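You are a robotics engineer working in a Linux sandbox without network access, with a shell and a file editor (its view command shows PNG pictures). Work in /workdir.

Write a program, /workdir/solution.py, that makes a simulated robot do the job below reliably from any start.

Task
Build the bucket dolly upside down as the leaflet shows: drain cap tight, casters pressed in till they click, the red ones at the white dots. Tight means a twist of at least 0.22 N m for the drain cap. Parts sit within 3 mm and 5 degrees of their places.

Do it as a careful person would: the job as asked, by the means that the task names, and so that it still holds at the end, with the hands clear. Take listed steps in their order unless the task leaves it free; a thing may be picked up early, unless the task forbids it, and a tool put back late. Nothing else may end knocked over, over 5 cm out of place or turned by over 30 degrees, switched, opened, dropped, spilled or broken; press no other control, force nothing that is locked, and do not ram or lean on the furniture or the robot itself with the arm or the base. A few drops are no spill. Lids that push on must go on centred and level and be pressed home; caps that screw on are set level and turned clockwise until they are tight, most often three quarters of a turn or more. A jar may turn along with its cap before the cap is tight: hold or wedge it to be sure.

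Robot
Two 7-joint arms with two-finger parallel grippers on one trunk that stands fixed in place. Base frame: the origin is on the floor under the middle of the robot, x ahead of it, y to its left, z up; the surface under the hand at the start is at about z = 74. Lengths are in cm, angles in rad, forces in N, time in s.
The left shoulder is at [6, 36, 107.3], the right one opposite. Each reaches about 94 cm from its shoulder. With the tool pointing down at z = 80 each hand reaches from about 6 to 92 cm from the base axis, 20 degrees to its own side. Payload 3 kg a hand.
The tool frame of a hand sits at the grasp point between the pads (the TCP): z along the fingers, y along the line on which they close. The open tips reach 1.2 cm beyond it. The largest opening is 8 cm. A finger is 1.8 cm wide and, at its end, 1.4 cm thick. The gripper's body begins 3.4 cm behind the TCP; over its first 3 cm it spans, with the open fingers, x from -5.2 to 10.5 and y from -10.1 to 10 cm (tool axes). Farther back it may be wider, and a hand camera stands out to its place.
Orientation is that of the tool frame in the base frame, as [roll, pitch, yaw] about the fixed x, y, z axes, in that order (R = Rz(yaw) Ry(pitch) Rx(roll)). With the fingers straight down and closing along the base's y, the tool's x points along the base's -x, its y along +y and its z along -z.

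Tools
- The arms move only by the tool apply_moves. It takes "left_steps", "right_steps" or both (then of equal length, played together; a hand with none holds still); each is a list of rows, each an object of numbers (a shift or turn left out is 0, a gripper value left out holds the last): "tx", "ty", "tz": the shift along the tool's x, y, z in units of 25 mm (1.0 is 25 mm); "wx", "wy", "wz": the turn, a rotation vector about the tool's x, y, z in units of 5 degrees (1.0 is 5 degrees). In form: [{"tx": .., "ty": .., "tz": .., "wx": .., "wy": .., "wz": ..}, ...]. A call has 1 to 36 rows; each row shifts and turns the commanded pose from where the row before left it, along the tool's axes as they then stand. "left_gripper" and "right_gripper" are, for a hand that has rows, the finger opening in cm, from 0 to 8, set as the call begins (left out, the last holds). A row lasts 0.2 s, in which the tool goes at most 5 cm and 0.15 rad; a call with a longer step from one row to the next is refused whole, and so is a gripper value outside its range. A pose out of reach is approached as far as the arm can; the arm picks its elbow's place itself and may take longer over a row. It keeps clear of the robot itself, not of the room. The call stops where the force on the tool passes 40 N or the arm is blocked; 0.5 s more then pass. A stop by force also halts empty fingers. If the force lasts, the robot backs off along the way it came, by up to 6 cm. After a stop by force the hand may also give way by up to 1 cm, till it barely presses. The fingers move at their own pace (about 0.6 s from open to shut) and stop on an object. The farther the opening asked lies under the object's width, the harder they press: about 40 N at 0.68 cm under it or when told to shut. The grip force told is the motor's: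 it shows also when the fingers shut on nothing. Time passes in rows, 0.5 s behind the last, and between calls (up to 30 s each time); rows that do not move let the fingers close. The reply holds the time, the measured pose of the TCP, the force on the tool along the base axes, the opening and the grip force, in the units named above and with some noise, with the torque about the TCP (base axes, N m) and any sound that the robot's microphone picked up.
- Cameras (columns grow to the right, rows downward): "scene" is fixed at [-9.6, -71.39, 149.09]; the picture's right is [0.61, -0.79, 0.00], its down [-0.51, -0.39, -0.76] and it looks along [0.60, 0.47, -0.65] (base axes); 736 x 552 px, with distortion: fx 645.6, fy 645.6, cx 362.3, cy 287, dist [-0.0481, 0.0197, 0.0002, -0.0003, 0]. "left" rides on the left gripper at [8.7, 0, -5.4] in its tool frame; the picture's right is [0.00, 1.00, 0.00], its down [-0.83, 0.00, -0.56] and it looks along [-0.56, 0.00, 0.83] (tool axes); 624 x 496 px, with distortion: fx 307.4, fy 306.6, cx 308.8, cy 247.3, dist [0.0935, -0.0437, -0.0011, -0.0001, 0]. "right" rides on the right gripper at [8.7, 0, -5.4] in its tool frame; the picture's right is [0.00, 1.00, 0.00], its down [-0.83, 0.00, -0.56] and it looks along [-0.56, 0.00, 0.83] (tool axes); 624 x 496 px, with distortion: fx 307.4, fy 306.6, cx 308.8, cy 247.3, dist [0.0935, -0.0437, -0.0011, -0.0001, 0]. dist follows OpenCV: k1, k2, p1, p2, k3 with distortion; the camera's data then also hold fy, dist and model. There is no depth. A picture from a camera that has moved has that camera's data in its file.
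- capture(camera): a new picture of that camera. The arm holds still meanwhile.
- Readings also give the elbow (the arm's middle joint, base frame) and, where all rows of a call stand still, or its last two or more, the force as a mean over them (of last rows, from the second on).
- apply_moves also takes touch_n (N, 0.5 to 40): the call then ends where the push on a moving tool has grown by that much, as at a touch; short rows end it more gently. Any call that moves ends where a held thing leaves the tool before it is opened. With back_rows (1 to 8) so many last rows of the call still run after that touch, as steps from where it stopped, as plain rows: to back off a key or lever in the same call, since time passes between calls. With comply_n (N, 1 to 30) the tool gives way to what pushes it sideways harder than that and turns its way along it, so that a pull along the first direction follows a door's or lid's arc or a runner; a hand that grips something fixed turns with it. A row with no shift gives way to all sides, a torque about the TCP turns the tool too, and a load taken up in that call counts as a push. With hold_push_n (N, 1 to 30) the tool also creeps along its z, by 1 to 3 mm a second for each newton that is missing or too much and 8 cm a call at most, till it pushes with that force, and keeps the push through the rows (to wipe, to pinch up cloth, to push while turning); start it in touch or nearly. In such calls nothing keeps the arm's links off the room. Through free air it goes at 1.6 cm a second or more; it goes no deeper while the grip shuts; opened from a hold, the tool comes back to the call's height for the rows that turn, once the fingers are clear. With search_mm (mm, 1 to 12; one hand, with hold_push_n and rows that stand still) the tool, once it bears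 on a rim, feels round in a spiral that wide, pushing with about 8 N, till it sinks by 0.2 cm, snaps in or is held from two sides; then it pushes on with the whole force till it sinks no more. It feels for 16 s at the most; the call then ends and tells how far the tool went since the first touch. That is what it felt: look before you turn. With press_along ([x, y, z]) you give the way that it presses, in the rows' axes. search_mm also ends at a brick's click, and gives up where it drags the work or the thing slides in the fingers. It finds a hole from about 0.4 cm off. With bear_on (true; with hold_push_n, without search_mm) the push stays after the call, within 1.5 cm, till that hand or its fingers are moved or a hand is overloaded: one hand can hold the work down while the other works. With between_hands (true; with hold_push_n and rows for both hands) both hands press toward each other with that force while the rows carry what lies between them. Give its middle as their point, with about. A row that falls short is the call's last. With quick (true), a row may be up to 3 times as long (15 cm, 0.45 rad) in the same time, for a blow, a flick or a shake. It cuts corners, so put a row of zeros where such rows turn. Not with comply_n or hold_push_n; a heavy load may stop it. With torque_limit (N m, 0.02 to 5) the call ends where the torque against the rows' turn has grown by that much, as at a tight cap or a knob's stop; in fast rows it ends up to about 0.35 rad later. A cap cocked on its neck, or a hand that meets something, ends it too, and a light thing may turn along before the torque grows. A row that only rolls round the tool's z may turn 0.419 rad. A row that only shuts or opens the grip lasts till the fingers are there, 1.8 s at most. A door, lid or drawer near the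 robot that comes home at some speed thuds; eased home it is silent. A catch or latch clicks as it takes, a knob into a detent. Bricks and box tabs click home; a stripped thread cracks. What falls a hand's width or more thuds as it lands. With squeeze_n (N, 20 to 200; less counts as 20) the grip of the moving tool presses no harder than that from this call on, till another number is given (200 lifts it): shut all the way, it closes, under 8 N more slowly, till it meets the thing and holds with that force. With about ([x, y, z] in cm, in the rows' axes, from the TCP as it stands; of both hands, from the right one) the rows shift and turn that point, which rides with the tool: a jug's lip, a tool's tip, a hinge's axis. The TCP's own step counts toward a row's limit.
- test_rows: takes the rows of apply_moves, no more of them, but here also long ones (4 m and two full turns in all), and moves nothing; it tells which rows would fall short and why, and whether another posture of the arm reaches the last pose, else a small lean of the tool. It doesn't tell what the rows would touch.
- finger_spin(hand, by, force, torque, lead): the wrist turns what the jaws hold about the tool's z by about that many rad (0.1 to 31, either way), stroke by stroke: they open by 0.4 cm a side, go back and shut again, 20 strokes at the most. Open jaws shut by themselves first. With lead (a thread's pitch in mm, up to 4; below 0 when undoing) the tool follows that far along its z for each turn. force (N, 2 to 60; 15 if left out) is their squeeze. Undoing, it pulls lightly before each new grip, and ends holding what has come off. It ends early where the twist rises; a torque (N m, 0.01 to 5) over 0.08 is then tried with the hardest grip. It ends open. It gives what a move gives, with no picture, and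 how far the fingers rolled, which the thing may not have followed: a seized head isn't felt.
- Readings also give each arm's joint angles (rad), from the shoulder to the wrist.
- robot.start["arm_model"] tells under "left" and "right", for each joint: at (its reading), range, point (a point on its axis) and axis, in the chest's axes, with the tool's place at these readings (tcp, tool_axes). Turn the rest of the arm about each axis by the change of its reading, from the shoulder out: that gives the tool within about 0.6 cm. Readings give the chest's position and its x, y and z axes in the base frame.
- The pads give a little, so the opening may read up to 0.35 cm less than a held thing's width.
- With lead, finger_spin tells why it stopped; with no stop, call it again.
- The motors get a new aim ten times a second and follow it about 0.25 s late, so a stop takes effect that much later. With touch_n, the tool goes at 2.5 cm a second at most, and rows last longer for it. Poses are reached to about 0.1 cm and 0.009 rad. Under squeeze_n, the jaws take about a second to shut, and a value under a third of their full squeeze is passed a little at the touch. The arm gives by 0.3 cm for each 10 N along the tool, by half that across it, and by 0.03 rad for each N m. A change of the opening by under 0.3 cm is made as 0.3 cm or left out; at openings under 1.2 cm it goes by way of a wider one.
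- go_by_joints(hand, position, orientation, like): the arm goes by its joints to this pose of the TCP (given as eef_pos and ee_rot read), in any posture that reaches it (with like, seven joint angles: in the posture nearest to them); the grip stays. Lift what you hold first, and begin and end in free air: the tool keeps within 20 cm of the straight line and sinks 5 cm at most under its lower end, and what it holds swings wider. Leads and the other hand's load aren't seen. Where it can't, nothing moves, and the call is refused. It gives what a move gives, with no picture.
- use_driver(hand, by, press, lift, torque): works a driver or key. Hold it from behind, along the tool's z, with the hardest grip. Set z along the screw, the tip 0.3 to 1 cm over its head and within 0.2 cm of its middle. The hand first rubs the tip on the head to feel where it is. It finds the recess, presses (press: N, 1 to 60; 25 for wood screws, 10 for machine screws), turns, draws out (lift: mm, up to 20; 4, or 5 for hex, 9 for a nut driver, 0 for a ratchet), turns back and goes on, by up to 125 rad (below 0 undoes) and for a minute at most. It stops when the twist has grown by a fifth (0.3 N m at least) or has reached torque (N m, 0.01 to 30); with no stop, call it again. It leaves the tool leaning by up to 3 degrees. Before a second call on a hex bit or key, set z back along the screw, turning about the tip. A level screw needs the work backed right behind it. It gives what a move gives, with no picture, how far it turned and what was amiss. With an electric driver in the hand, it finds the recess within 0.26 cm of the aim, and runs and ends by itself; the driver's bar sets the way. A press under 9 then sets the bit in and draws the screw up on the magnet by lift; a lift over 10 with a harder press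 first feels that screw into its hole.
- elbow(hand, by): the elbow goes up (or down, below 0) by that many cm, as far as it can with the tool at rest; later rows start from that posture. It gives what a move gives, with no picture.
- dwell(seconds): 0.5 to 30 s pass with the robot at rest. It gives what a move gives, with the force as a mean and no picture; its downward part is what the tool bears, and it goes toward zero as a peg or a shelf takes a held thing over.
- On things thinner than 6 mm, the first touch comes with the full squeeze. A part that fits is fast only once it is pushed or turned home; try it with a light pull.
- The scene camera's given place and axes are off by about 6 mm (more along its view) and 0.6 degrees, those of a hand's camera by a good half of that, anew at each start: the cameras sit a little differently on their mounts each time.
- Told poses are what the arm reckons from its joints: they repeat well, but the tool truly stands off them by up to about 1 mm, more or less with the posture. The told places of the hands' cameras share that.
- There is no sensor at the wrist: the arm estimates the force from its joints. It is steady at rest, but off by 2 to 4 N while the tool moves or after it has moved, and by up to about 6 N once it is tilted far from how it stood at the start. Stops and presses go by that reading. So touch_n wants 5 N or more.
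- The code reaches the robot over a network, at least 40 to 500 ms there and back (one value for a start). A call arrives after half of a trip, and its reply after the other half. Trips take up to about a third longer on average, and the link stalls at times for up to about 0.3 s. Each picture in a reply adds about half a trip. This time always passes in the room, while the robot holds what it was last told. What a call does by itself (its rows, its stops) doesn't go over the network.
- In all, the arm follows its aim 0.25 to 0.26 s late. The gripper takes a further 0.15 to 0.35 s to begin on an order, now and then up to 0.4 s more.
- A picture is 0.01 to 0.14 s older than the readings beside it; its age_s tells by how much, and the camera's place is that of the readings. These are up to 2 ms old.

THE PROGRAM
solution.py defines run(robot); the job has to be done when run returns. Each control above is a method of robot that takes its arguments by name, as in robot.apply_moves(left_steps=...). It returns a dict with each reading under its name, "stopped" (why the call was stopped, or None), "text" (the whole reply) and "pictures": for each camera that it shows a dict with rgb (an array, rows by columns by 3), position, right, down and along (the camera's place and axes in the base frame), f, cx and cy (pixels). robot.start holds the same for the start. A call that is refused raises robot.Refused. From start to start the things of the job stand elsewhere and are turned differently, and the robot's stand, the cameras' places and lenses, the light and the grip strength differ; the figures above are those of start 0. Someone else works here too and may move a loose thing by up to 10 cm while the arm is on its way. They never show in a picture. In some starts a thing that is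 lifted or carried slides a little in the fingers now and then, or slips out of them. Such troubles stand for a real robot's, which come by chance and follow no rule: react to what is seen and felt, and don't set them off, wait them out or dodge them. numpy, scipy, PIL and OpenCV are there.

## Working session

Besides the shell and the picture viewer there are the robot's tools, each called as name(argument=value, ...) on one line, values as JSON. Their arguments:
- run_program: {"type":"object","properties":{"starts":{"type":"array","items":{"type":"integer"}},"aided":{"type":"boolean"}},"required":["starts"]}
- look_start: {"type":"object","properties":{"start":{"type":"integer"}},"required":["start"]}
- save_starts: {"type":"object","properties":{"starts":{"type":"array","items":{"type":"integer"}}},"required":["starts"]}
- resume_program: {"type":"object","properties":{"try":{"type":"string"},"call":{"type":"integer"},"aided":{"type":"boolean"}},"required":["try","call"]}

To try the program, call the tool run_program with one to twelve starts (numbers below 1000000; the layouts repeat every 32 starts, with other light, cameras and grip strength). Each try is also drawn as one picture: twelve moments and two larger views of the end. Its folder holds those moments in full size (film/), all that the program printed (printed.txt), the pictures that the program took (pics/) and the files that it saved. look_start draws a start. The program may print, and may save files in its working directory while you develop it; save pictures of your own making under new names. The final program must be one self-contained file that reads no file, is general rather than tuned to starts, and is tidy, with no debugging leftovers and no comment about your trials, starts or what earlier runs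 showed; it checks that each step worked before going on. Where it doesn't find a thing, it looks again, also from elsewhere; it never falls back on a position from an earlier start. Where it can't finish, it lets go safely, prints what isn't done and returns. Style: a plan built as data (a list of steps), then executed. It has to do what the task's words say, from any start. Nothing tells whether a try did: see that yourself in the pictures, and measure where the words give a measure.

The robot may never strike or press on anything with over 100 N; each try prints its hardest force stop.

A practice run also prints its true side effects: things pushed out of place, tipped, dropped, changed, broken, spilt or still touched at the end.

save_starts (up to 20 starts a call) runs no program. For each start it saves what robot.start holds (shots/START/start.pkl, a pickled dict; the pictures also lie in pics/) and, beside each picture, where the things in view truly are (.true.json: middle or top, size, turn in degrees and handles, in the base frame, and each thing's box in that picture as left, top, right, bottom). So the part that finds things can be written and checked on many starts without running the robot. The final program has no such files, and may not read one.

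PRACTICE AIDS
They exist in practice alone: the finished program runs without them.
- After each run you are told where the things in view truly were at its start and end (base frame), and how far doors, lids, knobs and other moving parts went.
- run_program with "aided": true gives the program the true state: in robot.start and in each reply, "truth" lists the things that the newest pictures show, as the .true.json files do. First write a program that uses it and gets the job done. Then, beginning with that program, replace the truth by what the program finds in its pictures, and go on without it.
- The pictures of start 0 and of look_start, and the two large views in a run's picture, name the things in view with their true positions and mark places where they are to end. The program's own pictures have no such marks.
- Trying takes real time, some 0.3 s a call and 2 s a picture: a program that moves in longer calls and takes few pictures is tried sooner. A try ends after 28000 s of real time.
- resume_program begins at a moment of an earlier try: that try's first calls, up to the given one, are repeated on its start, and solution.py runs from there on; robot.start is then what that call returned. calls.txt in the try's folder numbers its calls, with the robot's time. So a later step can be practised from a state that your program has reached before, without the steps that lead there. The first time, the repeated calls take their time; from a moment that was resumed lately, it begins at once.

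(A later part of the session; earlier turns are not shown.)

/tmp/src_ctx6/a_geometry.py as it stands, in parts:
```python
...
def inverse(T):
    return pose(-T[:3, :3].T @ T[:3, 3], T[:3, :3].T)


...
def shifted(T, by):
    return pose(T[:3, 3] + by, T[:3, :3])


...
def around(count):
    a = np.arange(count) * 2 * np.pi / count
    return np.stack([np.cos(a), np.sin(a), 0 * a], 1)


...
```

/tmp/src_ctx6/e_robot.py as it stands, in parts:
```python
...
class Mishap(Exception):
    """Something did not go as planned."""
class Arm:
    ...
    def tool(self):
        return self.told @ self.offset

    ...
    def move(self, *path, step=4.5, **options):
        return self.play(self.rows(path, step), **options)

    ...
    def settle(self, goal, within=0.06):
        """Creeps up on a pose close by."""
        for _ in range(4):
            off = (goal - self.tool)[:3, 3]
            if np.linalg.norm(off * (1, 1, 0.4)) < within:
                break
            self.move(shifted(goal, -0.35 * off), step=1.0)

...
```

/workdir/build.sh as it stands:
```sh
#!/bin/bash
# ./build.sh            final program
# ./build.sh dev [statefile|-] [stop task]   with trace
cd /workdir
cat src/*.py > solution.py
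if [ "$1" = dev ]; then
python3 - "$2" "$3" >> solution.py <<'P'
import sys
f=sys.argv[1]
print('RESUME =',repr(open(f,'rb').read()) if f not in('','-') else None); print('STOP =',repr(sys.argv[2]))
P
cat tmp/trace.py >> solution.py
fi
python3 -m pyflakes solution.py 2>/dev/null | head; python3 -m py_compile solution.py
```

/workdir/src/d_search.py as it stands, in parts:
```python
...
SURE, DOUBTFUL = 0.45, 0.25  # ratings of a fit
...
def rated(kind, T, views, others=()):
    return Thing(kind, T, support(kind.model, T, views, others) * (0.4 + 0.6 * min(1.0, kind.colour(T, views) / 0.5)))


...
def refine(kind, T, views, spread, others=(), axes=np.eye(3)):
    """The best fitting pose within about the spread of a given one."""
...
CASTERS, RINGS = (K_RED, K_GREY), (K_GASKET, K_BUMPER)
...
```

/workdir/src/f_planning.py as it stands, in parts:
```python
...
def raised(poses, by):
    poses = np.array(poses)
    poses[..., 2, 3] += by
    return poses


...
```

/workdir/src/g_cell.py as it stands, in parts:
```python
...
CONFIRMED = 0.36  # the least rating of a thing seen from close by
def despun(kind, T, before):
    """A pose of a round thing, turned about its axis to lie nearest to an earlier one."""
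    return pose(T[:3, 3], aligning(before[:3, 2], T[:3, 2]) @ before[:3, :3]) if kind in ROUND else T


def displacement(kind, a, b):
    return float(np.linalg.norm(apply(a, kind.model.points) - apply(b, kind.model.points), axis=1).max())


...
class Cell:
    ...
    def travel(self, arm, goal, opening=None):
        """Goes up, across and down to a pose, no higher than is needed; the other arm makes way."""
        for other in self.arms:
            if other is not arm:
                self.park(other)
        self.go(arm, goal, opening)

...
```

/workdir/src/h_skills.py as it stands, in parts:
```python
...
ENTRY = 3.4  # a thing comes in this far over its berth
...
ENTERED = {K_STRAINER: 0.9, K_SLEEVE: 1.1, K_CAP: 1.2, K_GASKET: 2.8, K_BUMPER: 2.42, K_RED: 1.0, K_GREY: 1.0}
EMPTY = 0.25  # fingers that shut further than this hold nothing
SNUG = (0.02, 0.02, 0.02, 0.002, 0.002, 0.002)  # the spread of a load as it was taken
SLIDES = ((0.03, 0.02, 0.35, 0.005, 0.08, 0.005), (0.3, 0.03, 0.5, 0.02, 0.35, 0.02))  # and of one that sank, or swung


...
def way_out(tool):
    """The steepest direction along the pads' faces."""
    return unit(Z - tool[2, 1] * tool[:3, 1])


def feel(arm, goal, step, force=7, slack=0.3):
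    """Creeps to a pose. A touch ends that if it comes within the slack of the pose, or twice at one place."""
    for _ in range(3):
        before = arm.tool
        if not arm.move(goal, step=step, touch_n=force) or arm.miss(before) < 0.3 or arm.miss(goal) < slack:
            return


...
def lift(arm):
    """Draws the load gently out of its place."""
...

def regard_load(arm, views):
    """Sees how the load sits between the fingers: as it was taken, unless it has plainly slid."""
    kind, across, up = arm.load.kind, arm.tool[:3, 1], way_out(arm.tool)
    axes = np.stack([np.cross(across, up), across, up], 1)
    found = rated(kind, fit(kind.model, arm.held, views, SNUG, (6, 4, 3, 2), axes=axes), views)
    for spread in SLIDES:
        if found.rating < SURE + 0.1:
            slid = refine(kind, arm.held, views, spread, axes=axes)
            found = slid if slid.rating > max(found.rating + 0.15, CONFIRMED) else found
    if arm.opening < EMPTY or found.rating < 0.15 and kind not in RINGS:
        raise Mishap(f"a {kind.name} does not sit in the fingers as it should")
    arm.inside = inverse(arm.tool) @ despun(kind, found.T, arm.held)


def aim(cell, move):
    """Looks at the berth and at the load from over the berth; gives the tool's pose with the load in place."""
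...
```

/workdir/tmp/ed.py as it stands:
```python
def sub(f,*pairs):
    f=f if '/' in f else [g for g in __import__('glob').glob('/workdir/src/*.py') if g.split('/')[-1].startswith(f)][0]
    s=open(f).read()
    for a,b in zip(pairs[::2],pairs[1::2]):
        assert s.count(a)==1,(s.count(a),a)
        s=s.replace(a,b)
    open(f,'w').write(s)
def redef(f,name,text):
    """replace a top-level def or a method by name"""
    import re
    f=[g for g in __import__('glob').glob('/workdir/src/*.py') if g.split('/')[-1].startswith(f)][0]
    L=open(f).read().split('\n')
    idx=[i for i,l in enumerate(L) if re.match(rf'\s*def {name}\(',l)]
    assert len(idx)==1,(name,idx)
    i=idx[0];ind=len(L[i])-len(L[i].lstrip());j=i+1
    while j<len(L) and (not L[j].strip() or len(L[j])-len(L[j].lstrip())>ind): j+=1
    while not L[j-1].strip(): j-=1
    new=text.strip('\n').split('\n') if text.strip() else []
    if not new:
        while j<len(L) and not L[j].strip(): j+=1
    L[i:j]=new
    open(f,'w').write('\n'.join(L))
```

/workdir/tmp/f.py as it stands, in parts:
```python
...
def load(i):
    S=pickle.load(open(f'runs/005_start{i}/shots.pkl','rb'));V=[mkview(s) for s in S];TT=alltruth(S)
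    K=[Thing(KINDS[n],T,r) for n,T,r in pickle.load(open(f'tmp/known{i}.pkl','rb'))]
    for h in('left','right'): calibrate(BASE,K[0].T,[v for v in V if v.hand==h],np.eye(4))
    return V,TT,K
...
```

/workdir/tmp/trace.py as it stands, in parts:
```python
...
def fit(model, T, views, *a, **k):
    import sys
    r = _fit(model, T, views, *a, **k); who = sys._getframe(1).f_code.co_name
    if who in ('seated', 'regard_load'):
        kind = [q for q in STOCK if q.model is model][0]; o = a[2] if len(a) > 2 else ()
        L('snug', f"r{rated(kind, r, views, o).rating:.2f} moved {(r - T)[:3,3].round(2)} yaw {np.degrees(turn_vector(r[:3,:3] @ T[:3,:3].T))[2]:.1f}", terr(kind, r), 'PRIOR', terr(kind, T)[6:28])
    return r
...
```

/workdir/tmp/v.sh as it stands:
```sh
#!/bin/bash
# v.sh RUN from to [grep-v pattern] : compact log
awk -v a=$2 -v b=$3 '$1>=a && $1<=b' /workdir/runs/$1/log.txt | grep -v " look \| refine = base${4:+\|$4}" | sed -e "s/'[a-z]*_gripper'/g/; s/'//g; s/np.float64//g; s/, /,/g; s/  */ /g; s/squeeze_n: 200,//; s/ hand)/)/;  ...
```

```bash
cd /workdir && cat > tmp/e1.py <<'E'
import sys; sys.path.insert(0,'tmp')
from ed import *
redef('h','regard_load','''
def regard_load(arm, views):
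    """Sees how the load sits between the fingers: as it was taken, unless it has plainly sunk or swung."""
    kind, across, up = arm.load.kind, arm.tool[:3, 1], way_out(arm.tool)
    axes = np.stack([np.cross(across, up), across, up], 1)
    found = rated(kind, fit(kind.model, arm.held, views, SNUG, (6, 4, 3, 2), axes=axes), views)
    for spread in (SUNK, TIPPED_RING if kind in RINGS else SWUNG):
        if found.rating < SURE + 0.1:
            slid = refine(kind, arm.held, views, spread, axes=axes)
            if slid.rating > max(found.rating + 0.15, CONFIRMED) and displacement(kind, slid.T, arm.held) > 0.2:
                found = slid
    if arm.opening < EMPTY or found.rating < 0.15 and kind not in RINGS:
        raise Mishap(f"a {kind.name} does not sit in the fingers as it should")
    arm.inside = inverse(arm.tool) @ despun(kind, found.T, arm.held)
''')
redef('h','enter','''
def lower(arm, goal, entered):
    """Lowers the load till it is under a height; while it stands on a rim, it hops a little to each side."""
    for hop in HOPS:
        if hop.any():
            top = raised(arm.tool, 0.6)
            arm.move(top, shifted(goal, hop + (top - goal)[2, 3] * Z), step=0.3)
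        feel(arm, shifted(goal, hop), 0.15, slack=entered - goal[2, 3])
        if arm.opening < EMPTY:
            raise Mishap(f"a {arm.load.kind.name} slipped out of the fingers")
        if arm.tool[2, 3] < entered:
            return True
    return False


def enter(cell, move):
    """Carries the load to its berth and lowers it till it stands there."""
    arm, kind, berth = move.arm, move.thing.kind, move.berth
    beyond, slack = (0.15, ENTERED[kind]) if berth.host else (0.6, 2.0)
    lift(arm)
    for _ in range(2):
        goal = aim(cell, move)
        cell.travel(arm, raised(goal, ENTRY))
        arm.settle(raised(goal, ENTRY))
        if lower(arm, raised(goal, -beyond), (berth.T @ move.goal if kind in RINGS else goal)[2, 3] + slack):
            return
        arm.move(raised(arm.tool, 2), step=0.5)
    arm.failures.append((goal, 3))
    raise Mishap(f"a {kind.name} does not go into its place")
''')
sub('h','''SNUG = (0.02, 0.02, 0.02, 0.002, 0.002, 0.002)  # the spread of a load as it was taken
SLIDES = ((0.03, 0.02, 0.35, 0.005, 0.08, 0.005), (0.3, 0.03, 0.5, 0.02, 0.35, 0.02))  # and of one that sank, or swung
''','''HOPS = np.vstack([0 * Z, 0.16 * around(6), 0.33 * around(7)])
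# The spreads of a load along the pads, across them and upward: as it was taken, and after it has slid.
SNUG, SUNK = (0.02, 0.02, 0.02, 0.002, 0.002, 0.002), (1e-3, 1e-3, 0.35, 1e-4, 1e-4, 1e-4)
SWUNG, TIPPED_RING = (0.3, 1e-3, 0.5, 1e-4, 0.3, 1e-4), (1e-3, 1e-3, 0.35, 1e-4, 0.2, 1e-4)
''')
E
python3 tmp/e1.py && ./build.sh dev -
```

```text
(no output)
```

run_program(starts=[0,1,2,3], aided=true)

```text
start 0: the program ran to its end; ended at 3694 s after 2262 calls; force stops 63, the hardest at 48 N; side effects: none; picture: runs/019_start0/film.png
truly, at the start (base frame, cm): rubber bumper middle [64.4, -59.9, 74.8], turned 141.0 degrees; caster sleeve middle [63.2, -42.7, 75.5], turned 51.0 degrees; rubber bumper middle [52.6, -49.1, 74.8], turned 168.0 degrees; caster sleeve middle [73.4, -45.6, 75.5], turned 144.0 degrees; rubber bumper middle [51.7, -40.8, 74.8], turned -10.0 degrees; caster sleeve middle [43.5, -42.9, 75.5], turned -46.0 degrees; rubber bumper middle [44.9, -61.7, 74.8], turned -59.0 degrees; caster sleeve middle [39.9, -27.3, 75.5], turned 163.0 degrees; rubber bumper middle [55.0, -61.4, 74.8], turned -62.0 degrees; caster sleeve middle [69.1, -41.0, 75.5], turned 92.0 degrees; drain strainer middle [59.2, -49.3, 75.2], turned 113.0 degrees; drain gasket middle [86.5, -53.2, 74.4], turned -100.0 degrees; plain caster middle [42.5, 18.0, 75.5], turned 151.0 degrees; plain caster middle [45.5, 33.2, 75.5], turned -65.0 degrees; braked caster middle [54.0, 14.9, 78.8], turned -90.0 degrees; braked caster middle [71.1, 21.8, 78.8], turned 140.0 degrees
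truly, at the end (base frame, cm): rubber bumper middle [88.8, -6.7, 78.2], turned 155.0 degrees; caster sleeve middle [61.9, -4.4, 79.5], turned 109.0 degrees; rubber bumper middle [65.6, -20.7, 78.2], turned -151.0 degrees; caster sleeve middle [88.8, -6.7, 79.5], turned 175.0 degrees; rubber bumper middle [82.3, -22.1, 78.2], turned 7.0 degrees; caster sleeve middle [82.3, -22.0, 79.5], turned -6.0 degrees; rubber bumper middle [61.8, -4.4, 78.2], turned 31.0 degrees; caster sleeve middle [76.1, 4.3, 79.5], turned -142.0 degrees; rubber bumper middle [76.2, 4.3, 78.2], turned 105.0 degrees; caster sleeve middle [65.7, -20.6, 79.5], turned -114.0 degrees; drain gasket middle [74.9, -10.0, 77.8], turned 35.0 degrees; plain caster middle [89.9, 4.6, 76.5], turned -177.0 degrees; plain caster middle [45.5, 33.2, 75.5], turned -65.0 degrees; braked caster middle [62.2, -5.9, 83.1], turned -77.0 degrees; braked caster middle [66.0, -22.2, 83.1], turned -76.0 degrees; plain caster middle [89.1, -7.9, 83.1], turned -77.0 degrees
Mishap: a sleeve does not go into its place.
Mishap: it does not go home.
Mishap: it does not go home.
Mishap: it does not go home.
Mishap: a grey caster does not sit in the fingers as it should.
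Mishap: a grey caster does not sit in the fingers as it should.
Mishap: the left hand does not reach [ 84.  -4. 181.].
Mishap: the left hand does not reach [ 84.  -4. 181.].
Not done: grey caster into socket 1; grey caster into socket 2; grey caster into socket 5

start 1: the program ran to its end; ended at 2044 s after 940 calls; force stops 0; side effects: none; picture: runs/019_start1/film.png
truly, at the start (base frame, cm): rubber bumper middle [48.7, -48.4, 74.8], turned -53.0 degrees; caster sleeve middle [64.3, -35.1, 75.5], turned 137.0 degrees; rubber bumper middle [47.7, -28.0, 74.8], turned -11.0 degrees; caster sleeve middle [51.5, -19.5, 75.8], turned -90.0 degrees; rubber bumper middle [60.7, -27.3, 74.8], turned -73.0 degrees; caster sleeve middle [44.1, -37.7, 75.5], turned 158.0 degrees; rubber bumper middle [77.7, -33.3, 74.8], turned -178.0 degrees; caster sleeve middle [53.9, -29.8, 75.5], turned 98.0 degrees; rubber bumper middle [69.0, -27.3, 74.8], turned 93.0 degrees; caster sleeve middle [55.4, -38.3, 75.5], turned -2.0 degrees; drain strainer middle [79.6, 4.4, 75.2], turned 133.0 degrees; drain gasket middle [84.3, -21.9, 74.4], turned -152.0 degrees; plain caster middle [49.0, 39.2, 78.8], turned -90.0 degrees; plain caster middle [59.7, 50.9, 75.5], turned -155.0 degrees; braked caster middle [54.0, 29.9, 78.8], turned -90.0 degrees; braked caster middle [84.0, 34.8, 75.5], turned 97.0 degrees
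truly, at the end (base frame, cm): rubber bumper middle [63.2, -9.0, 78.2], turned -6.0 degrees; caster sleeve middle [62.1, 18.0, 79.5], turned -169.0 degrees; rubber bumper middle [62.1, 18.0, 78.2], turned 30.0 degrees; caster sleeve middle [72.5, 5.0, 79.5], turned -87.0 degrees; rubber bumper middle [47.2, -4.5, 78.2], turned -41.0 degrees; caster sleeve middle [63.2, -9.0, 79.5], turned -163.0 degrees; rubber bumper middle [46.4, 12.1, 78.2], turned -130.0 degrees; caster sleeve middle [46.5, 12.1, 79.5], turned 130.0 degrees; rubber bumper middle [72.5, 5.0, 78.2], turned 105.0 degrees; caster sleeve middle [47.2, -4.5, 79.5], turned 45.0 degrees; drain gasket middle [58.3, 4.3, 77.8], turned -43.0 degrees; plain caster middle [72.5, 3.7, 83.1], turned -87.0 degrees; plain caster middle [81.0, 16.9, 75.5], turned 57.0 degrees; braked caster middle [46.5, 10.6, 83.1], turned -87.0 degrees; braked caster middle [47.3, -6.1, 83.1], turned -87.0 degrees; plain caster middle [72.0, 16.8, 75.5], turned 99.0 degrees
Mishap: a strainer does not go into its place.
Mishap: a strainer does not go into its place.
Mishap: the grasp of a bumper failed.
Mishap: a sleeve does not sit in the fingers as it should.
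Mishap: a grey caster does not sit in the fingers as it should.
Mishap: a grey caster does not sit in the fingers as it should.
Mishap: a grey caster does not sit in the fingers as it should.
Mishap: a grey caster does not sit in the fingers as it should.
Mishap: a grey caster does not sit in the fingers as it should.
Mishap: the left hand was stopped on its way: stopped in row 3 (left hand): the held thing left the tool; the commanded pose is now the measured one.
Mishap: a grey caster does not sit in the fingers as it should.
Not done: grey caster into socket 2; grey caster into socket 5

start 2: the program did not end by itself; ended at 148 s after 51 calls; force stops 0; side effects: none; picture: runs/019_start2/film.png
truly, at the start (base frame, cm): rubber bumper middle [50.3, -41.0, 74.8], turned 49.0 degrees; caster sleeve middle [52.3, -25.8, 75.5], turned 85.0 degrees; rubber bumper middle [52.2, -54.4, 74.8], turned -65.0 degrees; caster sleeve middle [47.4, -30.5, 75.5], turned 95.0 degrees; rubber bumper middle [69.6, -51.3, 74.8], turned 0.0 degrees; caster sleeve middle [57.7, -38.2, 75.5], turned 147.0 degrees; rubber bumper middle [61.4, -47.9, 74.8], turned -25.0 degrees; caster sleeve middle [59.8, -56.5, 75.5], turned -57.0 degrees; rubber bumper middle [69.4, -37.8, 74.8], turned 1.0 degrees; caster sleeve middle [78.9, -34.2, 75.5], turned 102.0 degrees; drain strainer middle [85.7, -26.1, 75.2], turned -177.0 degrees; drain gasket middle [90.6, -28.9, 74.4], turned 104.0 degrees; plain caster middle [47.2, 28.4, 75.5], turned 180.0 degrees; plain caster middle [64.0, 29.2, 78.8], turned -90.0 degrees; braked caster middle [51.2, 14.0, 76.8], turned 8.0 degrees; braked caster middle [70.6, 33.4, 78.3], turned -73.0 degrees
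truly, at the end (base frame, cm): rubber bumper middle [50.3, -41.0, 74.8], turned 49.0 degrees; caster sleeve middle [52.3, -25.8, 75.5], turned 85.0 degrees; rubber bumper middle [52.2, -54.4, 74.8], turned -65.0 degrees; caster sleeve middle [47.4, -30.5, 75.5], turned 95.0 degrees; rubber bumper middle [69.6, -51.3, 74.8], turned 0.0 degrees; caster sleeve middle [57.7, -38.2, 75.5], turned 147.0 degrees; rubber bumper middle [61.4, -47.9, 74.8], turned -25.0 degrees; caster sleeve middle [59.8, -56.5, 75.5], turned -57.0 degrees; rubber bumper middle [69.4, -37.8, 74.8], turned 1.0 degrees; caster sleeve middle [78.9, -34.2, 75.5], turned 102.0 degrees; drain strainer middle [85.7, -26.1, 75.2], turned -177.0 degrees; drain gasket middle [90.6, -28.9, 74.4], turned 104.0 degrees; plain caster middle [47.2, 28.4, 75.5], turned 180.0 degrees; plain caster middle [64.0, 29.2, 78.8], turned -90.0 degrees; braked caster middle [51.2, 14.0, 76.8], turned 8.0 degrees; braked caster middle [70.6, 33.4, 78.3], turned -73.0 degrees

start 3: the program ran to its end; ended at 1196 s after 610 calls; force stops 0; side effects: dolly caster1 is still touched; picture: runs/019_start3/film.png
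truly, at the start (base frame, cm): rubber bumper middle [52.5, -50.0, 74.8], turned 122.0 degrees; caster sleeve middle [55.0, -29.8, 75.5], turned 88.0 degrees; rubber bumper middle [40.6, -34.8, 74.8], turned -79.0 degrees; caster sleeve middle [36.4, -49.7, 75.5], turned 118.0 degrees; rubber bumper middle [65.1, -48.8, 74.8], turned 168.0 degrees; caster sleeve middle [60.8, -40.3, 75.5], turned 77.0 degrees; rubber bumper middle [68.2, -32.4, 74.8], turned 166.0 degrees; caster sleeve middle [44.8, -45.8, 75.5], turned -131.0 degrees; rubber bumper middle [52.6, -36.5, 74.8], turned 69.0 degrees; caster sleeve middle [47.9, -29.9, 75.5], turned -76.0 degrees; drain strainer middle [77.4, -20.4, 75.2], turned -5.0 degrees; drain gasket middle [83.2, -23.7, 74.4], turned -88.0 degrees; braked caster middle [49.0, 24.9, 78.8], turned -90.0 degrees; braked caster middle [67.2, 42.0, 75.5], turned -100.0 degrees; plain caster middle [59.0, 25.2, 78.8], turned -90.0 degrees; drain cap middle [78.3, -38.4, 75.9], turned 156.0 degrees
truly, at the end (base frame, cm): rubber bumper middle [57.0, -14.4, 78.2], turned 156.0 degrees; caster sleeve middle [57.0, -14.4, 79.5], turned 178.0 degrees; rubber bumper middle [66.8, -0.9, 78.2], turned -170.0 degrees; caster sleeve middle [66.8, -0.8, 79.5], turned -47.0 degrees; drain gasket middle [52.6, -0.8, 77.8], turned -34.0 degrees; plain caster middle [68.8, 7.8, 83.2], turned 26.0 degrees; plain caster middle [66.7, -2.0, 83.1], turned -90.0 degrees; drain cap middle [52.5, -0.9, 80.1], turned -9.0 degrees; dolly leaflet middle [85.2, 8.6, 87.3], turned -99.0 degrees; green dolly base middle [53.9, -0.9, 77.1], turned -90.0 degrees
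Mishap: the right hand was stopped on its way: stopped in row 5 (right hand): the held thing left the tool; the commanded pose is now the measured one.
Mishap: the right hand does not reach [28. 24. 82.].
Mishap: the right hand does not reach [26. 19. 82.].
Mishap: the right hand does not reach [58. 12. 91.].
Mishap: the right hand does not reach [ 74. -20.  79.].
Mishap: the right hand does not reach [ 74. -20.  79.].
Mishap: the right hand does not reach [ 72. -32.  79.].
Mishap: the right hand does not reach [ 80. -27.  79.].
Mishap: the right hand does not reach [ 84. -20.  79.].
Mishap: the right hand does not reach [70. 10. 79.].
Mishap: the right hand does not reach [70. 10. 79.].
Not done: grey caster into socket 2; grey caster into socket 5
```

```bash
cd /workdir; ls runs/019_start2; tail -5 runs/019_start2/log.txt | cut -c1-250; cat runs/019_start2/printed.txt | tail; tail -3 runs/019_start2/calls.txt | cut -c1-200; for s in 0 1 3; do grep -h "carry_out: \|MISHAP\|end real\|finger_offset" runs/019_start$s/log.txt | sed 's/carry_out: =====//; s/  */ /g; s/ socket//; s/ real / /' | cut -c1-70 | tr '\n' '|'; echo; echo; done
```

```text
calls.txt
film
film.png
log.txt
looks.pkl
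pics
printed.txt
solution.py
  48   . l19 {'left_gripper': 8.0} p[67.97, 32.94, 89.66] F[1.3, 0.5, -0.1] Mz0.04 w7.99 t142.2 q[0.5,0.5,-0.5,1.9,0.3,0.8,-0.2]  
  49   look left [68.  32.9 89.7]
  50   . l15 {'left_gripper': 8.0} p[70.61, 33.17, 89.88] F[0.4, 0.3, -1.4] Mz0.13 w7.99 t147.0 q[0.5,0.6,-0.6,1.8,0.7,1.0,1.1]  
  51   look left [70.6 33.2 89.9]
  51   refine = red caster r0.59 [70.27, 35.16, 74.1] up[-0.02, -0.09, 1.0] yaw-73.0 TRUTH d[0.04, -0.12, 0.1] tilt5 yaw-73.0 moved [-0.1   0.73  0.04] [ 4.8  2.9 -2.8]
49 142.7 s capture
50 147.0 s apply_moves
51 147.5 s capture
 31 finger_offset = [-0.05 0.07 0. ]| 44 finger_offset = [ 0.06 -0.05 -0.02]| 93 strainer into the drain 718s cpu 176s| 110 gasket over the drain 741s cpu 178s| 128 drain cap screwed tight 764s cpu 180s| 184 bumper over 1 910s cpu 183s| 210 bumper over 2 949s cpu 188s| 229 bumper over 3 978s cpu 191s| 246 bumper over 4 1005s cpu 193s| 261 bumper over 5 1026s cpu 194s| 281 sleeve into 1 1051s cpu 196s| 381 MISHAP a sleeve does not go into its place| 386 sleeve into 1 1322s cpu 200s| 402 sleeve into 2 1359s cpu 202s| 418 sleeve into 3 1403s cpu 205s| 434 sleeve into 4 1442s cpu 206s| 452 sleeve into 5 1479s cpu 209s| 480 red caster into 3 1570s cpu 210s| 501 red caster into 4 1647s cpu 211s| 538 grey caster into 1 1805s cpu 214s| 862 MISHAP it does not go home| 862 grey caster into 1 3063s cpu 244s|1193 MISHAP it does not go home|1193 grey caster into 1 4348s cpu 271s|1525 MISHAP it does not go home|1525 grey caster into 1 5623s cpu 299s|1815 MISHAP a grey caster does not sit in the fingers as it should|1817 grey caster into 1 6665s cpu 320s|1993 MISHAP a grey caster does not sit in the fingers as it should|1996 grey caster into 1 7269s cpu 333s|2258 MISHAP the left hand does not reach [ 84. -4.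 181.]|2258 grey caster into 1 8139s cpu 370s|2261 MISHAP the left hand does not reach [ 84. -4. 181.]|2262 end 8145s cpu 371s|

 31 finger_offset = [-0.08 -0.01 -0.04]| 44 finger_offset = [ 0.06 -0.04 -0.12]| 57 strainer into the drain 641s cpu 141s| 156 MISHAP a strainer does not go into its place| 161 strainer into the drain 791s cpu 143s| 261 MISHAP a strainer does not go into its place| 266 strainer into the drain 961s cpu 146s| 284 gasket over the drain 983s cpu 148s| 305 drain cap screwed tight 1018s cpu 150s| 371 bumper over 1 1218s cpu 153s| 388 bumper over 2 1252s cpu 155s| 416 bumper over 3 1322s cpu 157s| 432 bumper over 4 1360s cpu 159s| 447 bumper over 5 1395s cpu 161s| 453 MISHAP the grasp of a bumper failed| 453 bumper over 5 1404s cpu 161s| 477 sleeve into 1 1452s cpu 165s| 486 MISHAP a sleeve does not sit in the fingers as it should| 491 sleeve into 1 1483s cpu 167s| 516 sleeve into 2 1552s cpu 169s| 533 sleeve into 3 1599s cpu 170s| 550 sleeve into 4 1640s cpu 171s| 565 sleeve into 5 1678s cpu 172s| 581 red caster into 3 1721s cpu 174s| 608 red caster into 4 1806s cpu 177s| 674 grey caster into 1 1991s cpu 185s| 701 grey caster into 2 2082s cpu 188s| 711 MISHAP a grey caster does not sit in the fingers as it should| 716 grey caster into 2 2117s cpu 190s| 751 MISHAP a grey caster does not sit in the fingers as it should| 756 grey caster into 2 2206s cpu 201s| 792 MISHAP a grey caster does not sit in the fingers as it should| 797 grey caster into 2 2291s cpu 209s| 838 MISHAP a grey caster does not sit in the fingers as it should| 843 grey caster into 2 2391s cpu 221s| 879 MISHAP a grey caster does not sit in the fingers as it should| 884 grey caster into 2 2480s cpu 233s| 918 MISHAP the left hand was stopped on its way: stopped in row 3 (le| 918 grey caster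 into 2 2556s cpu 246s| 934 MISHAP a grey caster does not sit in the fingers as it should| 940 end 2615s cpu 255s|

 31 finger_offset = [ 0.08 -0.03 -0.08]| 44 finger_offset = [ 0.06 0.06 -0.05]| 50 strainer into the drain 623s cpu 155s| 57 MISHAP the right hand was stopped on its way: stopped in row 5 (ri| 62 strainer into the drain 646s cpu 156s| 160 gasket over the drain 816s cpu 177s| 175 drain cap screwed tight 837s cpu 179s| 239 bumper over 1 1012s cpu 181s| 254 bumper over 2 1035s cpu 183s| 269 bumper over 3 1062s cpu 185s| 285 bumper over 4 1088s cpu 187s| 303 bumper over 5 1123s cpu 189s| 321 sleeve into 1 1149s cpu 191s| 341 sleeve into 2 1184s cpu 195s| 358 sleeve into 3 1218s cpu 196s| 389 sleeve into 4 1310s cpu 198s| 405 sleeve into 5 1346s cpu 200s| 437 red caster into 3 1455s cpu 202s| 460 red caster into 4 1541s cpu 204s| 524 grey caster into 1 1707s cpu 210s| 551 grey caster into 2 1801s cpu 213s| 558 MISHAP the right hand does not reach [28. 24. 82.]| 558 grey caster into 2 1814s cpu 215s| 563 MISHAP the right hand does not reach [26. 19. 82.]| 563 grey caster into 2 1821s cpu 217s| 574 MISHAP the right hand does not reach [58. 12. 91.]| 580 MISHAP the right hand does not reach [ 74. -20. 79.]| 586 MISHAP the right hand does not reach [ 74. -20. 79.]| 592 MISHAP the right hand does not reach [ 72. -32. 79.]| 598 MISHAP the right hand does not reach [ 80. -27. 79.]| 604 MISHAP the right hand does not reach [ 84. -20. 79.]| 607 MISHAP the right hand does not reach [70. 10. 79.]| 610 MISHAP the right hand does not reach [70. 10. 79.]| 610 end 1879s cpu 222s|
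```

```bash
cd /workdir && ls -l --time-style=full-iso runs/019_start2 runs/019_start1 | cut -c20-120 | grep -v state; ls -l --time-style=full-iso runs/019_start2/pics | tail -2; free -m; nproc; grep -n "find_all\|examine" runs/019_start2/log.txt | cut -c1-200
```

```text
agent   22172 1970-01-01 00:00:00.000000000 +0000 calls.txt
agent    4096 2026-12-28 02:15:24.382068834 +0000 film
agent 1370550 1970-01-01 00:00:00.000000000 +0000 film.png
agent  142952 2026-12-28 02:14:42.412159553 +0000 log.txt
agent  563145 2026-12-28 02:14:27.706071379 +0000 looks.pkl
agent   16384 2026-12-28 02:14:27.638071382 +0000 pics
agent     788 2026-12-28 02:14:42.412159553 +0000 printed.txt
agent  110321 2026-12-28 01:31:06.992447155 +0000 solution.py



agent    1027 1970-01-01 00:00:00.000000000 +0000 calls.txt
agent    4096 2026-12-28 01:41:16.298160811 +0000 film
agent 1507612 1970-01-01 00:00:00.000000000 +0000 film.png
agent    6365 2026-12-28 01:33:19.218182236 +0000 log.txt
agent   62912 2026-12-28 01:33:18.761866845 +0000 looks.pkl
agent    4096 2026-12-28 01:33:18.700427460 +0000 pics
agent       0 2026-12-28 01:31:06.639950831 +0000 printed.txt
agent  110321 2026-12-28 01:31:06.356617139 +0000 solution.py
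-rw-r--r-- 1 agent agent    272 1970-01-01 00:00:00.000000000 +0000 070_left.json
-rw-r--r-- 1 agent agent 400216 1970-01-01 00:00:00.000000000 +0000 070_left.png
               total        used        free      shared  buff/cache   available
Mem:            3984         326        3689          13         185        3658
Swap:              0           0           0
2
70:  44  find_all = bumper [ 69. -51.  75.]r0.69 [ 52. -54.  75.]r0.68 [ 50. -41.  75.]r0.68 [ 61. -48.  75.]r0.66 [ 69. -38.  75.]r0.62 [ 30. -33.  75.]r0.33
71:  44  find_all = gasket [ 90. -29.  74.]r0.72
72:  44  find_all = drain cap [ 76. -40.  76.]r0.65
73:  44  find_all = red caster [51. 14. 77.]r0.57 [71. 33. 79.]r0.42
74:  44  examine: red caster r0.42 [70.37, 34.43, 74.06] up[-0.07, -0.01, 1.0] yaw-70.2 TRUTH d[-0.0, -0.47, 0.21] tilt5 yaw-73.0
```

```bash
cd /workdir && W=200 tmp/v.sh 019_start0 538 600 "refine =" | head -70
```

```text
 538 refit = [58.1,-11.05,74.0] up[-0.0,-0.0,1.0] yaw-2.8 s0.81
 538 snug r0.49 moved [ 0.02 -0. 0. ] yaw -0.4 TRUTH d[-0.03,0.02,-0.1] tilt0 yaw-92.0 PRIOR d[-0.04,0.02,-0.11] 
 538 seated = True
 538 carry_out: ===== grey caster into socket 1 real 1805s cpu 214s
 538 sighted: grey caster at [ 72.4 -58.7 75.5] right cost 11.7 w5.00/6.30 lean 45,45 -> base [ 72.3 -11.7 78.6]
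 539 . l21 p[55.77,60.0,110.11] F[0.4,-0.7,0.0] Mz0.04 w4.31 t1110.2 q[-0.0,-0.0,-0.4,2.0,-0.0,1.2,-0.4] 
 540 . r17 {g: 6.3} p[73.72,-56.82,81.68] F[-1.2,-0.9,0.4] Mz0.1 w6.29 t1114.4 q[-0.3,1.1,0.4,1.0,-1.0,1.6,-0.8] 
 542 . r3 {g: 6.3} p[73.8,-48.9,81.79] F[0.4,-1.2,-2.2] Mz-0.08 w6.29 t1116.1 q[-0.3,1.1,0.4,1.1,-1.0,1.6,-0.7] 
 543 locate = True grey caster r0.68 [68.93,-61.71,75.5] up[0.56,0.83,-0.0] yaw-33.8 
 543 sighted = True
 543 take: 
 544 . r5 {g: 6.3} p[73.9,-56.98,78.38] F[0.2,-0.2,-0.4] Mz-0.06 w6.29 t1118.3 q[-0.3,1.2,0.4,1.0,-1.0,1.6,-0.8] 
 545 . r9 {touch_n: 8} p[73.87,-56.81,75.8] F[-0.4,-0.3,1.0] Mz0.04 w6.29 t1120.8 
 546 . r1 {g: 0.0} p[73.88,-56.8,75.78] F[0.1,-0.3,0.6] Mz-0.07 w4.93 t1122.6 
 546 enter: 
 547 . r8 {touch_n: 20} p[73.89,-56.74,78.82] F[-0.4,-1.2,-3.5] Mz-0.29 w4.93 t1124.8 
 548 . r19 p[73.44,-12.51,91.28] F[2.9,0.2,0.4] Mz0.21 w4.93 t1129.4 q[-0.7,1.1,1.1,1.8,-0.5,0.4,-0.9] 
 549 regard_load: 
 549 snug r0.65 moved [ 0.01 -0. -0.01] yaw 0.0 PRIOR 
 549 regard_load = in tool: d[ 0.01 -0.01 0.01] [-0. -0. -0.]
 549 refit = [58.13,-11.22,74.0] up[-0.0,-0.0,1.0] yaw-2.7 s0.52
 549 aim = [73.62,-12.69,85.36] up[0.22,0.67,-0.71] yaw-107.7
 550 . r4 p[73.6,-12.58,88.73] F[1.2,-1.0,0.5] Mz0.11 w4.93 t1131.4 q[-0.7,1.2,1.1,1.8,-0.5,0.4,-1.0] 
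 551 . r24 {touch_n: 7} p[73.63,-12.6,85.57] F[2.6,-0.1,7.0] Mz0.41 w4.93 t1136.9 
 552 . r1 p[73.65,-12.59,85.59] F[3.9,0.1,3.7] Mz0.43 w4.93 t1137.8 
 553 . r1 {g: 6.3} p[73.65,-12.59,85.59] F[2.3,-0.5,2.5] Mz0.27 w6.32 t1139.0 
 554 . r5 p[73.56,-12.62,89.1] F[0.6,0.6,0.0] Mz-0.16 w6.32 t1140.7 q[-0.7,1.1,1.1,1.8,-0.5,0.4,-1.0] 
 554 sighted: grey caster at [ 73.6 -12.3 83.2] right cost 0.6 w3.00/4.30 lean 0,0 -> base [ 72.3 -11.9 78.6]
 555 . r21 {g: 4.3} p[73.74,-12.33,91.33] F[-1.4,0.7,1.3] Mz0.0 w4.31 t1145.8 q[-0.4,1.0,1.0,1.4,-0.9,1.2,-2.1] 
 557 . r3 {g: 4.3} p[68.06,-18.03,91.29] F[0.4,0.2,-0.8] Mz0.06 w4.31 t1147.6 q[-0.6,0.9,1.1,1.8,-0.9,1.1,-2.0] 
 558 refit = [58.11,-11.17,74.0] up[-0.0,-0.0,1.0] yaw-2.8 s0.71
 558 locate = True grey caster r0.46 [72.28,-11.9,78.78] up[0.0,-0.0,1.0] yaw-16.4 
 558 sighted = True
 558 take: 
 559 . r5 {g: 4.3} p[73.66,-12.4,89.29] F[-0.3,-0.9,0.5] Mz0.12 w4.31 t1150.1 q[-0.4,1.0,1.0,1.4,-0.9,1.2,-2.1] 
 560 . r14 {touch_n: 8} p[73.65,-12.32,85.46] F[0.0,-0.2,0.1] Mz0.07 w4.31 t1153.5 
 561 . r1 {g: 0.0} p[73.64,-12.33,85.48] F[0.0,-0.2,0.6] Mz0.05 w2.76 t1155.3 
 562 regard_load: 
 562 snug r0.17 moved [-0. -0. -0.] yaw -0.0 PRIOR 
 562 regard_load = in tool: d[-0. 0. 0.] [-0. -0. 0.]
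 563 . r20 {touch_n: 15} p[72.23,-13.27,85.55] F[0.4,-1.2,-0.4] Mz-0.05 w2.76 t1160.4 
 564 . r4 {touch_n: 7} p[72.22,-13.29,85.44] F[-0.2,-2.4,4.7] Mz-0.05 w2.76 t1161.8 
 565 . r5 p[72.24,-13.29,85.43] F[-1.5,-3.1,8.5] Mz-0.04 w2.76 t1163.5 q[-0.3,0.9,0.8,1.5,-0.8,1.0,-0.8] 
 566 . r5 p[72.25,-13.29,85.42] F[-3.6,-4.1,14.1] Mz-0.01 w2.76 t1165.1 q[-0.3,0.9,0.8,1.5,-0.8,1.0,-0.8] 
 567 . r5 p[72.26,-13.29,85.41] F[-4.0,-4.5,18.0] Mz0.02 w2.76 t1166.8 q[-0.3,0.9,0.8,1.5,-0.8,1.0,-0.8] 
 568 . r5 p[72.22,-13.25,85.34] F[-3.6,-4.1,21.6] Mz-0.04 w2.76 t1168.5 q[-0.3,0.9,0.8,1.5,-0.8,1.0,-0.8] heard: snap heard: snap
 569 . r3 p[72.22,-13.25,85.34] F[2.6,-0.7,4.4] Mz-0.05 w2.76 t1169.7 q[-0.3,0.9,0.8,1.5,-0.8,1.0,-0.8] 
 570 . r1 p[72.21,-13.26,85.34] F[3.4,-0.6,1.0] Mz-0.07 w2.76 t1170.6 
 571 . r1 {g: 4.3} p[72.21,-13.27,85.33] F[0.7,-1.8,1.0] Mz-0.03 w4.25 t1171.8 
 572 . r5 p[72.16,-13.36,88.76] F[0.1,0.0,-0.3] Mz-0.11 w4.25 t1173.5 q[-0.3,0.9,0.9,1.5,-0.7,1.1,-0.8] 
 573 . r4 p[69.33,-10.46,91.85] F[-0.1,-0.4,0.6] Mz0.03 w4.25 t1175.1 q[-0.3,0.8,0.9,1.6,-0.7,1.1,-0.7] 
 574 refit = [58.15,-11.23,74.0] up[-0.0,-0.0,1.0] yaw-2.9 s0.73
 574 snug r0.30 moved [-0. 0. 0.] yaw -0.0 PRIOR 
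 574 seated = False
 574 sighted: grey caster at [ 72.3 -13.2 83. ] right cost 0.5 w3.00/4.30 lean 0,0 -> base [ 72.3 -12. 78.6]
 575 . r2 {g: 4.3} p[72.21,-13.44,91.08] F[-0.1,-0.5,1.1] Mz-0.03 w4.25 t1176.9 
 577 . r3 {g: 4.3} p[66.57,-7.71,91.11] F[0.0,-1.0,0.3] Mz0.02 w4.25 t1178.8 q[-0.3,0.8,0.9,1.7,-0.7,1.0,-0.7] 
 578 refit = [58.14,-11.2,74.0] up[-0.0,-0.0,1.0] yaw-2.9 s0.73
 578 locate = True grey caster r0.53 [72.3,-11.92,78.63] up[0.0,0.0,1.0] yaw-93.0 
 578 sighted = True
 578 take: 
 579 . r5 {g: 4.3} p[72.2,-13.35,89.16] F[-0.6,0.9,1.6] Mz-0.03 w4.25 t1181.4 q[-0.3,0.9,0.9,1.5,-0.7,1.1,-0.8] 
 580 . r14 {touch_n: 8} p[72.21,-13.4,85.23] F[1.4,0.0,-0.8] Mz0.07 w4.25 t1184.8 
 581 . r1 {g: 0.0} p[72.22,-13.4,85.24] F[1.1,-0.2,-0.4] Mz0.08 w2.79 t1186.6 
 582 regard_load: 
 582 snug r0.23 moved [0. 0. 0.] yaw 0.0 PRIOR 
 582 regard_load = in tool: d[-0. -0. -0.] [-0. -0. -0.]
 583 . r1 {touch_n: 15} p[72.2,-13.43,85.24] F[1.6,-1.3,-3.3] Mz0.0 w2.79 t1188.0 
 584 . r1 {touch_n: 7} p[72.14,-13.37,85.24] F[0.9,-2.0,-1.3] Mz0.15 w2.79 t1188.8 
 585 . r5 p[72.15,-13.35,85.23] F[2.8,-0.1,1.1] Mz0.02 w2.79 t1190.5 q[-0.3,0.9,0.8,1.5,-0.8,1.0,-0.8] 
```

```bash
cd /workdir && W=200 tmp/v.sh 019_start1 701 760 "sighted =\|take:\|enter:\|regard_load:" | head -75
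```

```text
 701 refit = [58.45,4.35,74.0] up[0.0,-0.0,1.0] yaw2.5 s0.68
 701 snug r0.43 moved [-0.01 -0. 0. ] yaw 0.7 TRUTH d[0.1,-0.01,-0.1] tilt0 yaw-87.0 PRIOR d[0.1,-0.01,-0.1] ti
 701 seated = True
 701 carry_out: ===== grey caster into socket 2 real 2082s cpu 188s
 701 sighted: grey caster at [64.3 28.6 78.4] left cost 5.5 w3.00/4.30 lean 24,29 -> base [62.3 18. 78.6]
 702 . l30 {g: 4.3} p[64.15,30.29,85.53] F[1.0,-2.0,1.4] Mz-0.01 w4.3 t1464.4 q[-0.3,0.4,0.4,2.1,0.5,0.6,1.3] 
 704 . l3 {g: 4.3} p[58.45,35.87,85.6] F[1.6,-3.0,0.4] Mz0.14 w4.3 t1466.4 q[-0.4,0.3,0.4,2.3,0.6,0.6,1.1] 
 705 refine = grey caster r0.59 [64.79,24.31,76.91] up[-0.1,0.81,0.58] yaw96.5 moved [-0.06 0.04 0.06] [-0.1 0.5 -0. ]
 705 locate = True grey caster r0.59 [64.79,24.31,76.91] up[-0.1,0.81,0.58] yaw96.5 
 706 . l5 {g: 4.3} p[64.02,30.35,83.89] F[1.6,-2.1,1.5] Mz0.11 w4.3 t1469.0 q[-0.3,0.5,0.3,2.1,0.5,0.6,1.2] 
 707 . l15 {touch_n: 8} p[64.09,30.39,79.57] F[-0.4,-2.8,1.7] Mz0.32 w4.3 t1472.8 
 708 . l1 {g: 0.0} p[64.06,30.37,79.56] F[0.1,-2.7,1.4] Mz0.28 w2.76 t1474.7 
 709 . l8 {touch_n: 20} p[64.01,30.35,82.48] F[1.3,-2.1,-2.6] Mz0.06 w2.76 t1477.1 
 710 . l29 p[62.42,16.64,91.14] F[-0.6,-2.5,-0.8] Mz0.21 w2.76 t1483.8 q[-0.7,0.6,1.0,2.2,0.1,0.5,-1.4] 
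 711 snug r0.14 moved [ 0. -0. 0.] yaw -0.0 PRIOR 
 711 refine = grey caster r0.23 [62.38,18.05,84.49] up[-0.01,0.0,1.0] yaw-87.3 moved [ 0. 0. -0.12] [ 0. -0. -0.]
 711 refine = grey caster r0.21 [62.39,17.78,84.45] up[-0.01,0.02,1.0] yaw-87.3 moved [ 0.01 -0.27 -0.16] [-1.2 -0.1 -0. ]
 711 MISHAP a grey caster does not sit in the fingers as it should
 711 put_away: 
 712 . l7 p[72.51,18.92,83.84] F[0.6,-2.2,-0.3] Mz0.2 w2.76 t1486.9 q[-0.5,0.9,0.8,1.7,-0.1,0.6,-1.4] 
 713 . l22 {touch_n: 7} p[72.53,18.97,80.7] F[0.3,-2.1,0.7] Mz0.13 w2.76 t1491.6 stopped in row 19 (left): TOUCH 
 714 . l6 {touch_n: 7} p[72.53,18.98,80.7] F[0.8,-2.6,0.1] Mz0.1 w2.76 t1493.0 stopped in row 3 (left): TOUCH 
 715 . l1 {g: 4.06} p[72.53,18.98,80.7] F[0.5,-2.7,0.4] Mz0.1 w4.06 t1494.4 
 716 . l5 p[72.51,18.92,84.15] F[0.5,-2.5,-0.9] Mz0.05 w4.06 t1496.2 q[-0.5,0.9,0.8,1.7,-0.1,0.6,-1.4] 
 716 carry_out: ===== grey caster into socket 2 real 2117s cpu 190s
 716 sighted: grey caster at [72.5 19.1 78.6] left cost 0.5 w3.00/4.30 lean 0,0 -> base [62.3 18. 78.6]
 717 . l7 {g: 4.3} p[72.57,18.93,86.79] F[1.4,0.0,0.6] Mz0.07 w4.38 t1498.9 q[-0.1,0.7,0.5,1.6,-0.4,0.9,-1.0] 
 719 . l3 {g: 4.3} p[66.84,13.4,86.77] F[1.9,-1.4,1.0] Mz0.12 w4.38 t1500.8 q[-0.1,0.6,0.5,1.8,-0.4,0.8,-0.9] 
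 720 refine = grey caster r0.04 [74.19,19.69,74.0] up[-0.17,0.05,0.98] yaw-83.7 moved [ 1.72 -0.7 -0.18] [-3.2 -9.7 3.9]
 720 locate = False grey caster r0.59 [72.47,20.39,74.18] up[-0.0,0.0,1.0] yaw-87.2 
 720 seek: [(grey caster,1)]
 721 . l15 {g: 8.0} p[76.44,19.19,96.64] F[2.5,-2.7,0.7] Mz0.23 w7.94 t1505.8 q[-0.4,0.7,0.7,1.6,-0.7,0.8,-2.5] 
 723 . l20 {g: 8.0} p[70.56,22.33,96.69] F[2.4,0.8,-0.3] Mz0.33 w7.94 t1511.1 q[-0.0,0.6,0.4,1.5,-0.4,1.3,-0.6] 
 725 . l24 {g: 8.0} p[72.5,15.35,96.69] F[1.9,-0.2,0.9] Mz0.14 w7.94 t1517.2 q[0.1,0.5,0.1,1.6,0.2,0.9,1.7] 
 726 find_all = grey caster [77. 17. 76.]r0.60
 726 sighted: grey caster at [76.6 17. 75.5] left cost 17.6 w5.00/6.30 lean 0,0 -> table [ 49.5 -29.9 75.5]
 727 . l27 {g: 6.3} p[76.98,15.09,81.98] F[1.1,-0.5,1.0] Mz0.23 w6.26 t1529.4 q[-0.0,1.0,0.4,1.3,-0.5,0.9,-0.8] 
 729 . l3 {g: 6.3} p[68.96,15.11,85.92] F[1.0,-0.3,1.3] Mz0.1 w6.26 t1531.4 q[-0.1,0.7,0.5,1.7,-0.4,0.8,-0.7] 
 730 refine = grey caster r0.65 [76.62,21.62,75.61] up[0.28,-0.96,-0.01] yaw-164.0 moved [0.01 0.04 0.11] [ 0.8 -1.1 -0.2]
 730 locate = True grey caster r0.61 [76.67,21.59,75.5] up[0.27,-0.96,-0.0] yaw-164.4 
 731 . l6 {g: 6.3} p[76.93,15.15,78.42] F[0.3,0.4,0.7] Mz0.2 w6.26 t1534.2 q[-0.0,1.0,0.4,1.3,-0.5,0.9,-0.8] 
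 732 . l9 {touch_n: 8} p[76.95,15.11,75.89] F[0.2,-0.6,2.0] Mz0.25 w6.26 t1536.8 
 733 . l1 {g: 0.0} p[76.95,15.13,75.87] F[0.2,-0.6,1.9] Mz0.28 w4.93 t1538.6 
 733 set_down: 
 734 . l8 {touch_n: 20} p[76.97,15.12,78.88] F[0.8,0.1,-1.4] Mz0.09 w4.93 t1541.0 
 734 aim = [43.12,-28.42,75.93] up[0.0,0.0,-1.0] yaw-0.0
 735 . l23 p[43.06,-28.34,79.37] F[1.2,-0.1,0.6] Mz0.21 w4.93 t1546.5 q[0.6,1.1,0.7,1.3,-0.8,1.0,-1.7] 
 736 . l1 p[43.17,-28.43,79.33] F[1.1,0.6,0.4] Mz0.2 w4.93 t1547.5 
 737 . l27 {touch_n: 7} p[43.19,-28.5,75.88] F[1.7,-0.7,1.3] Mz0.15 w4.93 t1553.7 stopped in row 27 (left): TOUCH 
 738 . l1 {g: 6.3} p[43.11,-28.43,75.88] F[1.7,-1.0,1.6] Mz0.14 w6.33 t1555.1 
 739 . l5 p[43.19,-28.43,79.4] F[1.4,-0.5,-0.3] Mz0.06 w6.33 t1556.9 q[0.6,1.2,0.8,1.2,-0.8,1.0,-1.7] 
 740 . l2 p[43.23,-28.48,81.93] F[1.4,-0.1,-0.3] Mz0.2 w6.33 t1558.3 
 741 refine = grey caster r0.70 [49.52,-29.74,75.6] up[-1.0,-0.02,-0.01] yaw91.1 moved [0. 0.17 0.1 ] [-1.2 -0.6 1.1]
 741 locate = True grey caster r0.63 [49.49,-29.76,75.5] up[-1.0,-0.01,-0.0] yaw90.7 
 741 sighted: grey caster at [ 45. -28.5 75.5] left cost 11.5 w5.00/6.30 lean 45,44 -> base [62.3 18. 78.6]
 742 . l7 {g: 6.3} p[42.8,-28.32,81.82] F[4.5,-2.4,1.0] Mz0.31 w6.33 t1562.3 q[0.9,0.9,0.4,1.5,-1.4,1.0,-1.0] 
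 744 . l3 {g: 6.3} p[34.91,-28.36,81.87] F[4.0,-2.7,1.7] Mz0.37 w6.33 t1564.2 q[0.9,0.9,0.4,1.6,-1.4,1.0,-0.9] 
 745 refine = grey caster r0.74 [49.49,-29.7,75.61] up[-1.0,-0.02,-0.02] yaw91.4 moved [-0.01 0.06 0.11] [-0.4 -1.1 0.7]
 745 locate = True grey caster r0.72 [49.49,-29.7,75.5] up[-1.0,-0.03,-0.0] yaw91.4 
 746 . l5 {g: 6.3} p[42.79,-28.4,78.41] F[4.4,-1.6,0.8] Mz0.41 w6.33 t1566.8 q[0.9,1.0,0.4,1.4,-1.4,1.0,-1.0] 
 747 . l9 {touch_n: 8} p[42.76,-28.39,75.86] F[3.5,-2.5,2.3] Mz0.31 w6.33 t1569.4 
 748 . l1 {g: 0.0} p[42.77,-28.37,75.84] F[3.6,-2.5,2.1] Mz0.29 w4.93 t1571.3 
 749 . l8 {touch_n: 20} p[42.79,-28.37,78.84] F[3.5,-1.7,-1.1] Mz0.17 w4.93 t1573.7 
 750 . l26 p[60.83,18.64,91.45] F[0.3,-3.8,-1.0] Mz0.06 w4.93 t1579.8 q[-1.0,1.0,1.3,2.1,-0.2,0.8,-1.6] 
 751 snug r0.09 moved [0. 0. 0.] yaw -0.0 PRIOR 
 751 refine = grey caster r0.21 [62.22,17.98,84.88] up[-0.0,-0.0,1.0] yaw167.4 moved [-0. 0. 0.12] [ 0. 0. -0.]
 751 refine = grey caster r0.34 [62.41,18.84,84.88] up[-0.03,-0.12,0.99] yaw167.4 moved [0.19 0.86 0.12] [ 6.6 -1.5 0. ]
 751 MISHAP a grey caster does not sit in the fingers as it should
 751 put_away: 
 752 . l7 p[72.56,18.87,83.96] F[-0.3,-3.2,-0.2] Mz0.01 w4.93 t1582.8 q[-0.7,1.2,1.1,1.6,-0.3,0.9,-1.6] 
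 753 . l22 {touch_n: 7} p[72.59,18.94,80.62] F[0.3,-3.2,2.6] Mz0.0 w4.93 t1587.5 stopped in row 20 (left): TOUCH 
 754 . l5 {touch_n: 7} p[72.59,18.96,80.62] F[0.3,-2.9,2.5] Mz-0.03 w4.93 t1589.0 stopped in row 3 (left): TOUCH 
 755 . l1 {g: 6.23} p[72.58,18.96,80.62] F[-0.2,-3.1,2.7] Mz-0.02 w6.23 t1590.4 
 756 . l5 p[72.63,18.99,84.1] F[-0.5,-4.6,-0.5] Mz-0.01 w6.23 t1592.2 q[-0.7,1.2,1.1,1.6,-0.3,0.9,-1.6] 
 756 carry_out: ===== grey caster into socket 2 real 2206s cpu 201s
```

```bash
cd /workdir && OMP_NUM_THREADS=1 python3 tmp/lk.py 019_start1 711:load:6 711:load:6:n 751:load:6 751:load:6:n && cp tmp/a.png tmp/b.png && OMP_NUM_THREADS=1 python3 tmp/lk.py 019_start0 574:grey:6 574:grey:6:n 562:load:6 562:load:6:n && python3 -c "
import cv2,numpy as np
cv2.imwrite('tmp/a.png',np.vstack([cv2.imread('tmp/b.png'),cv2.imread('tmp/a.png')]))"
```

```text
(no output)
```

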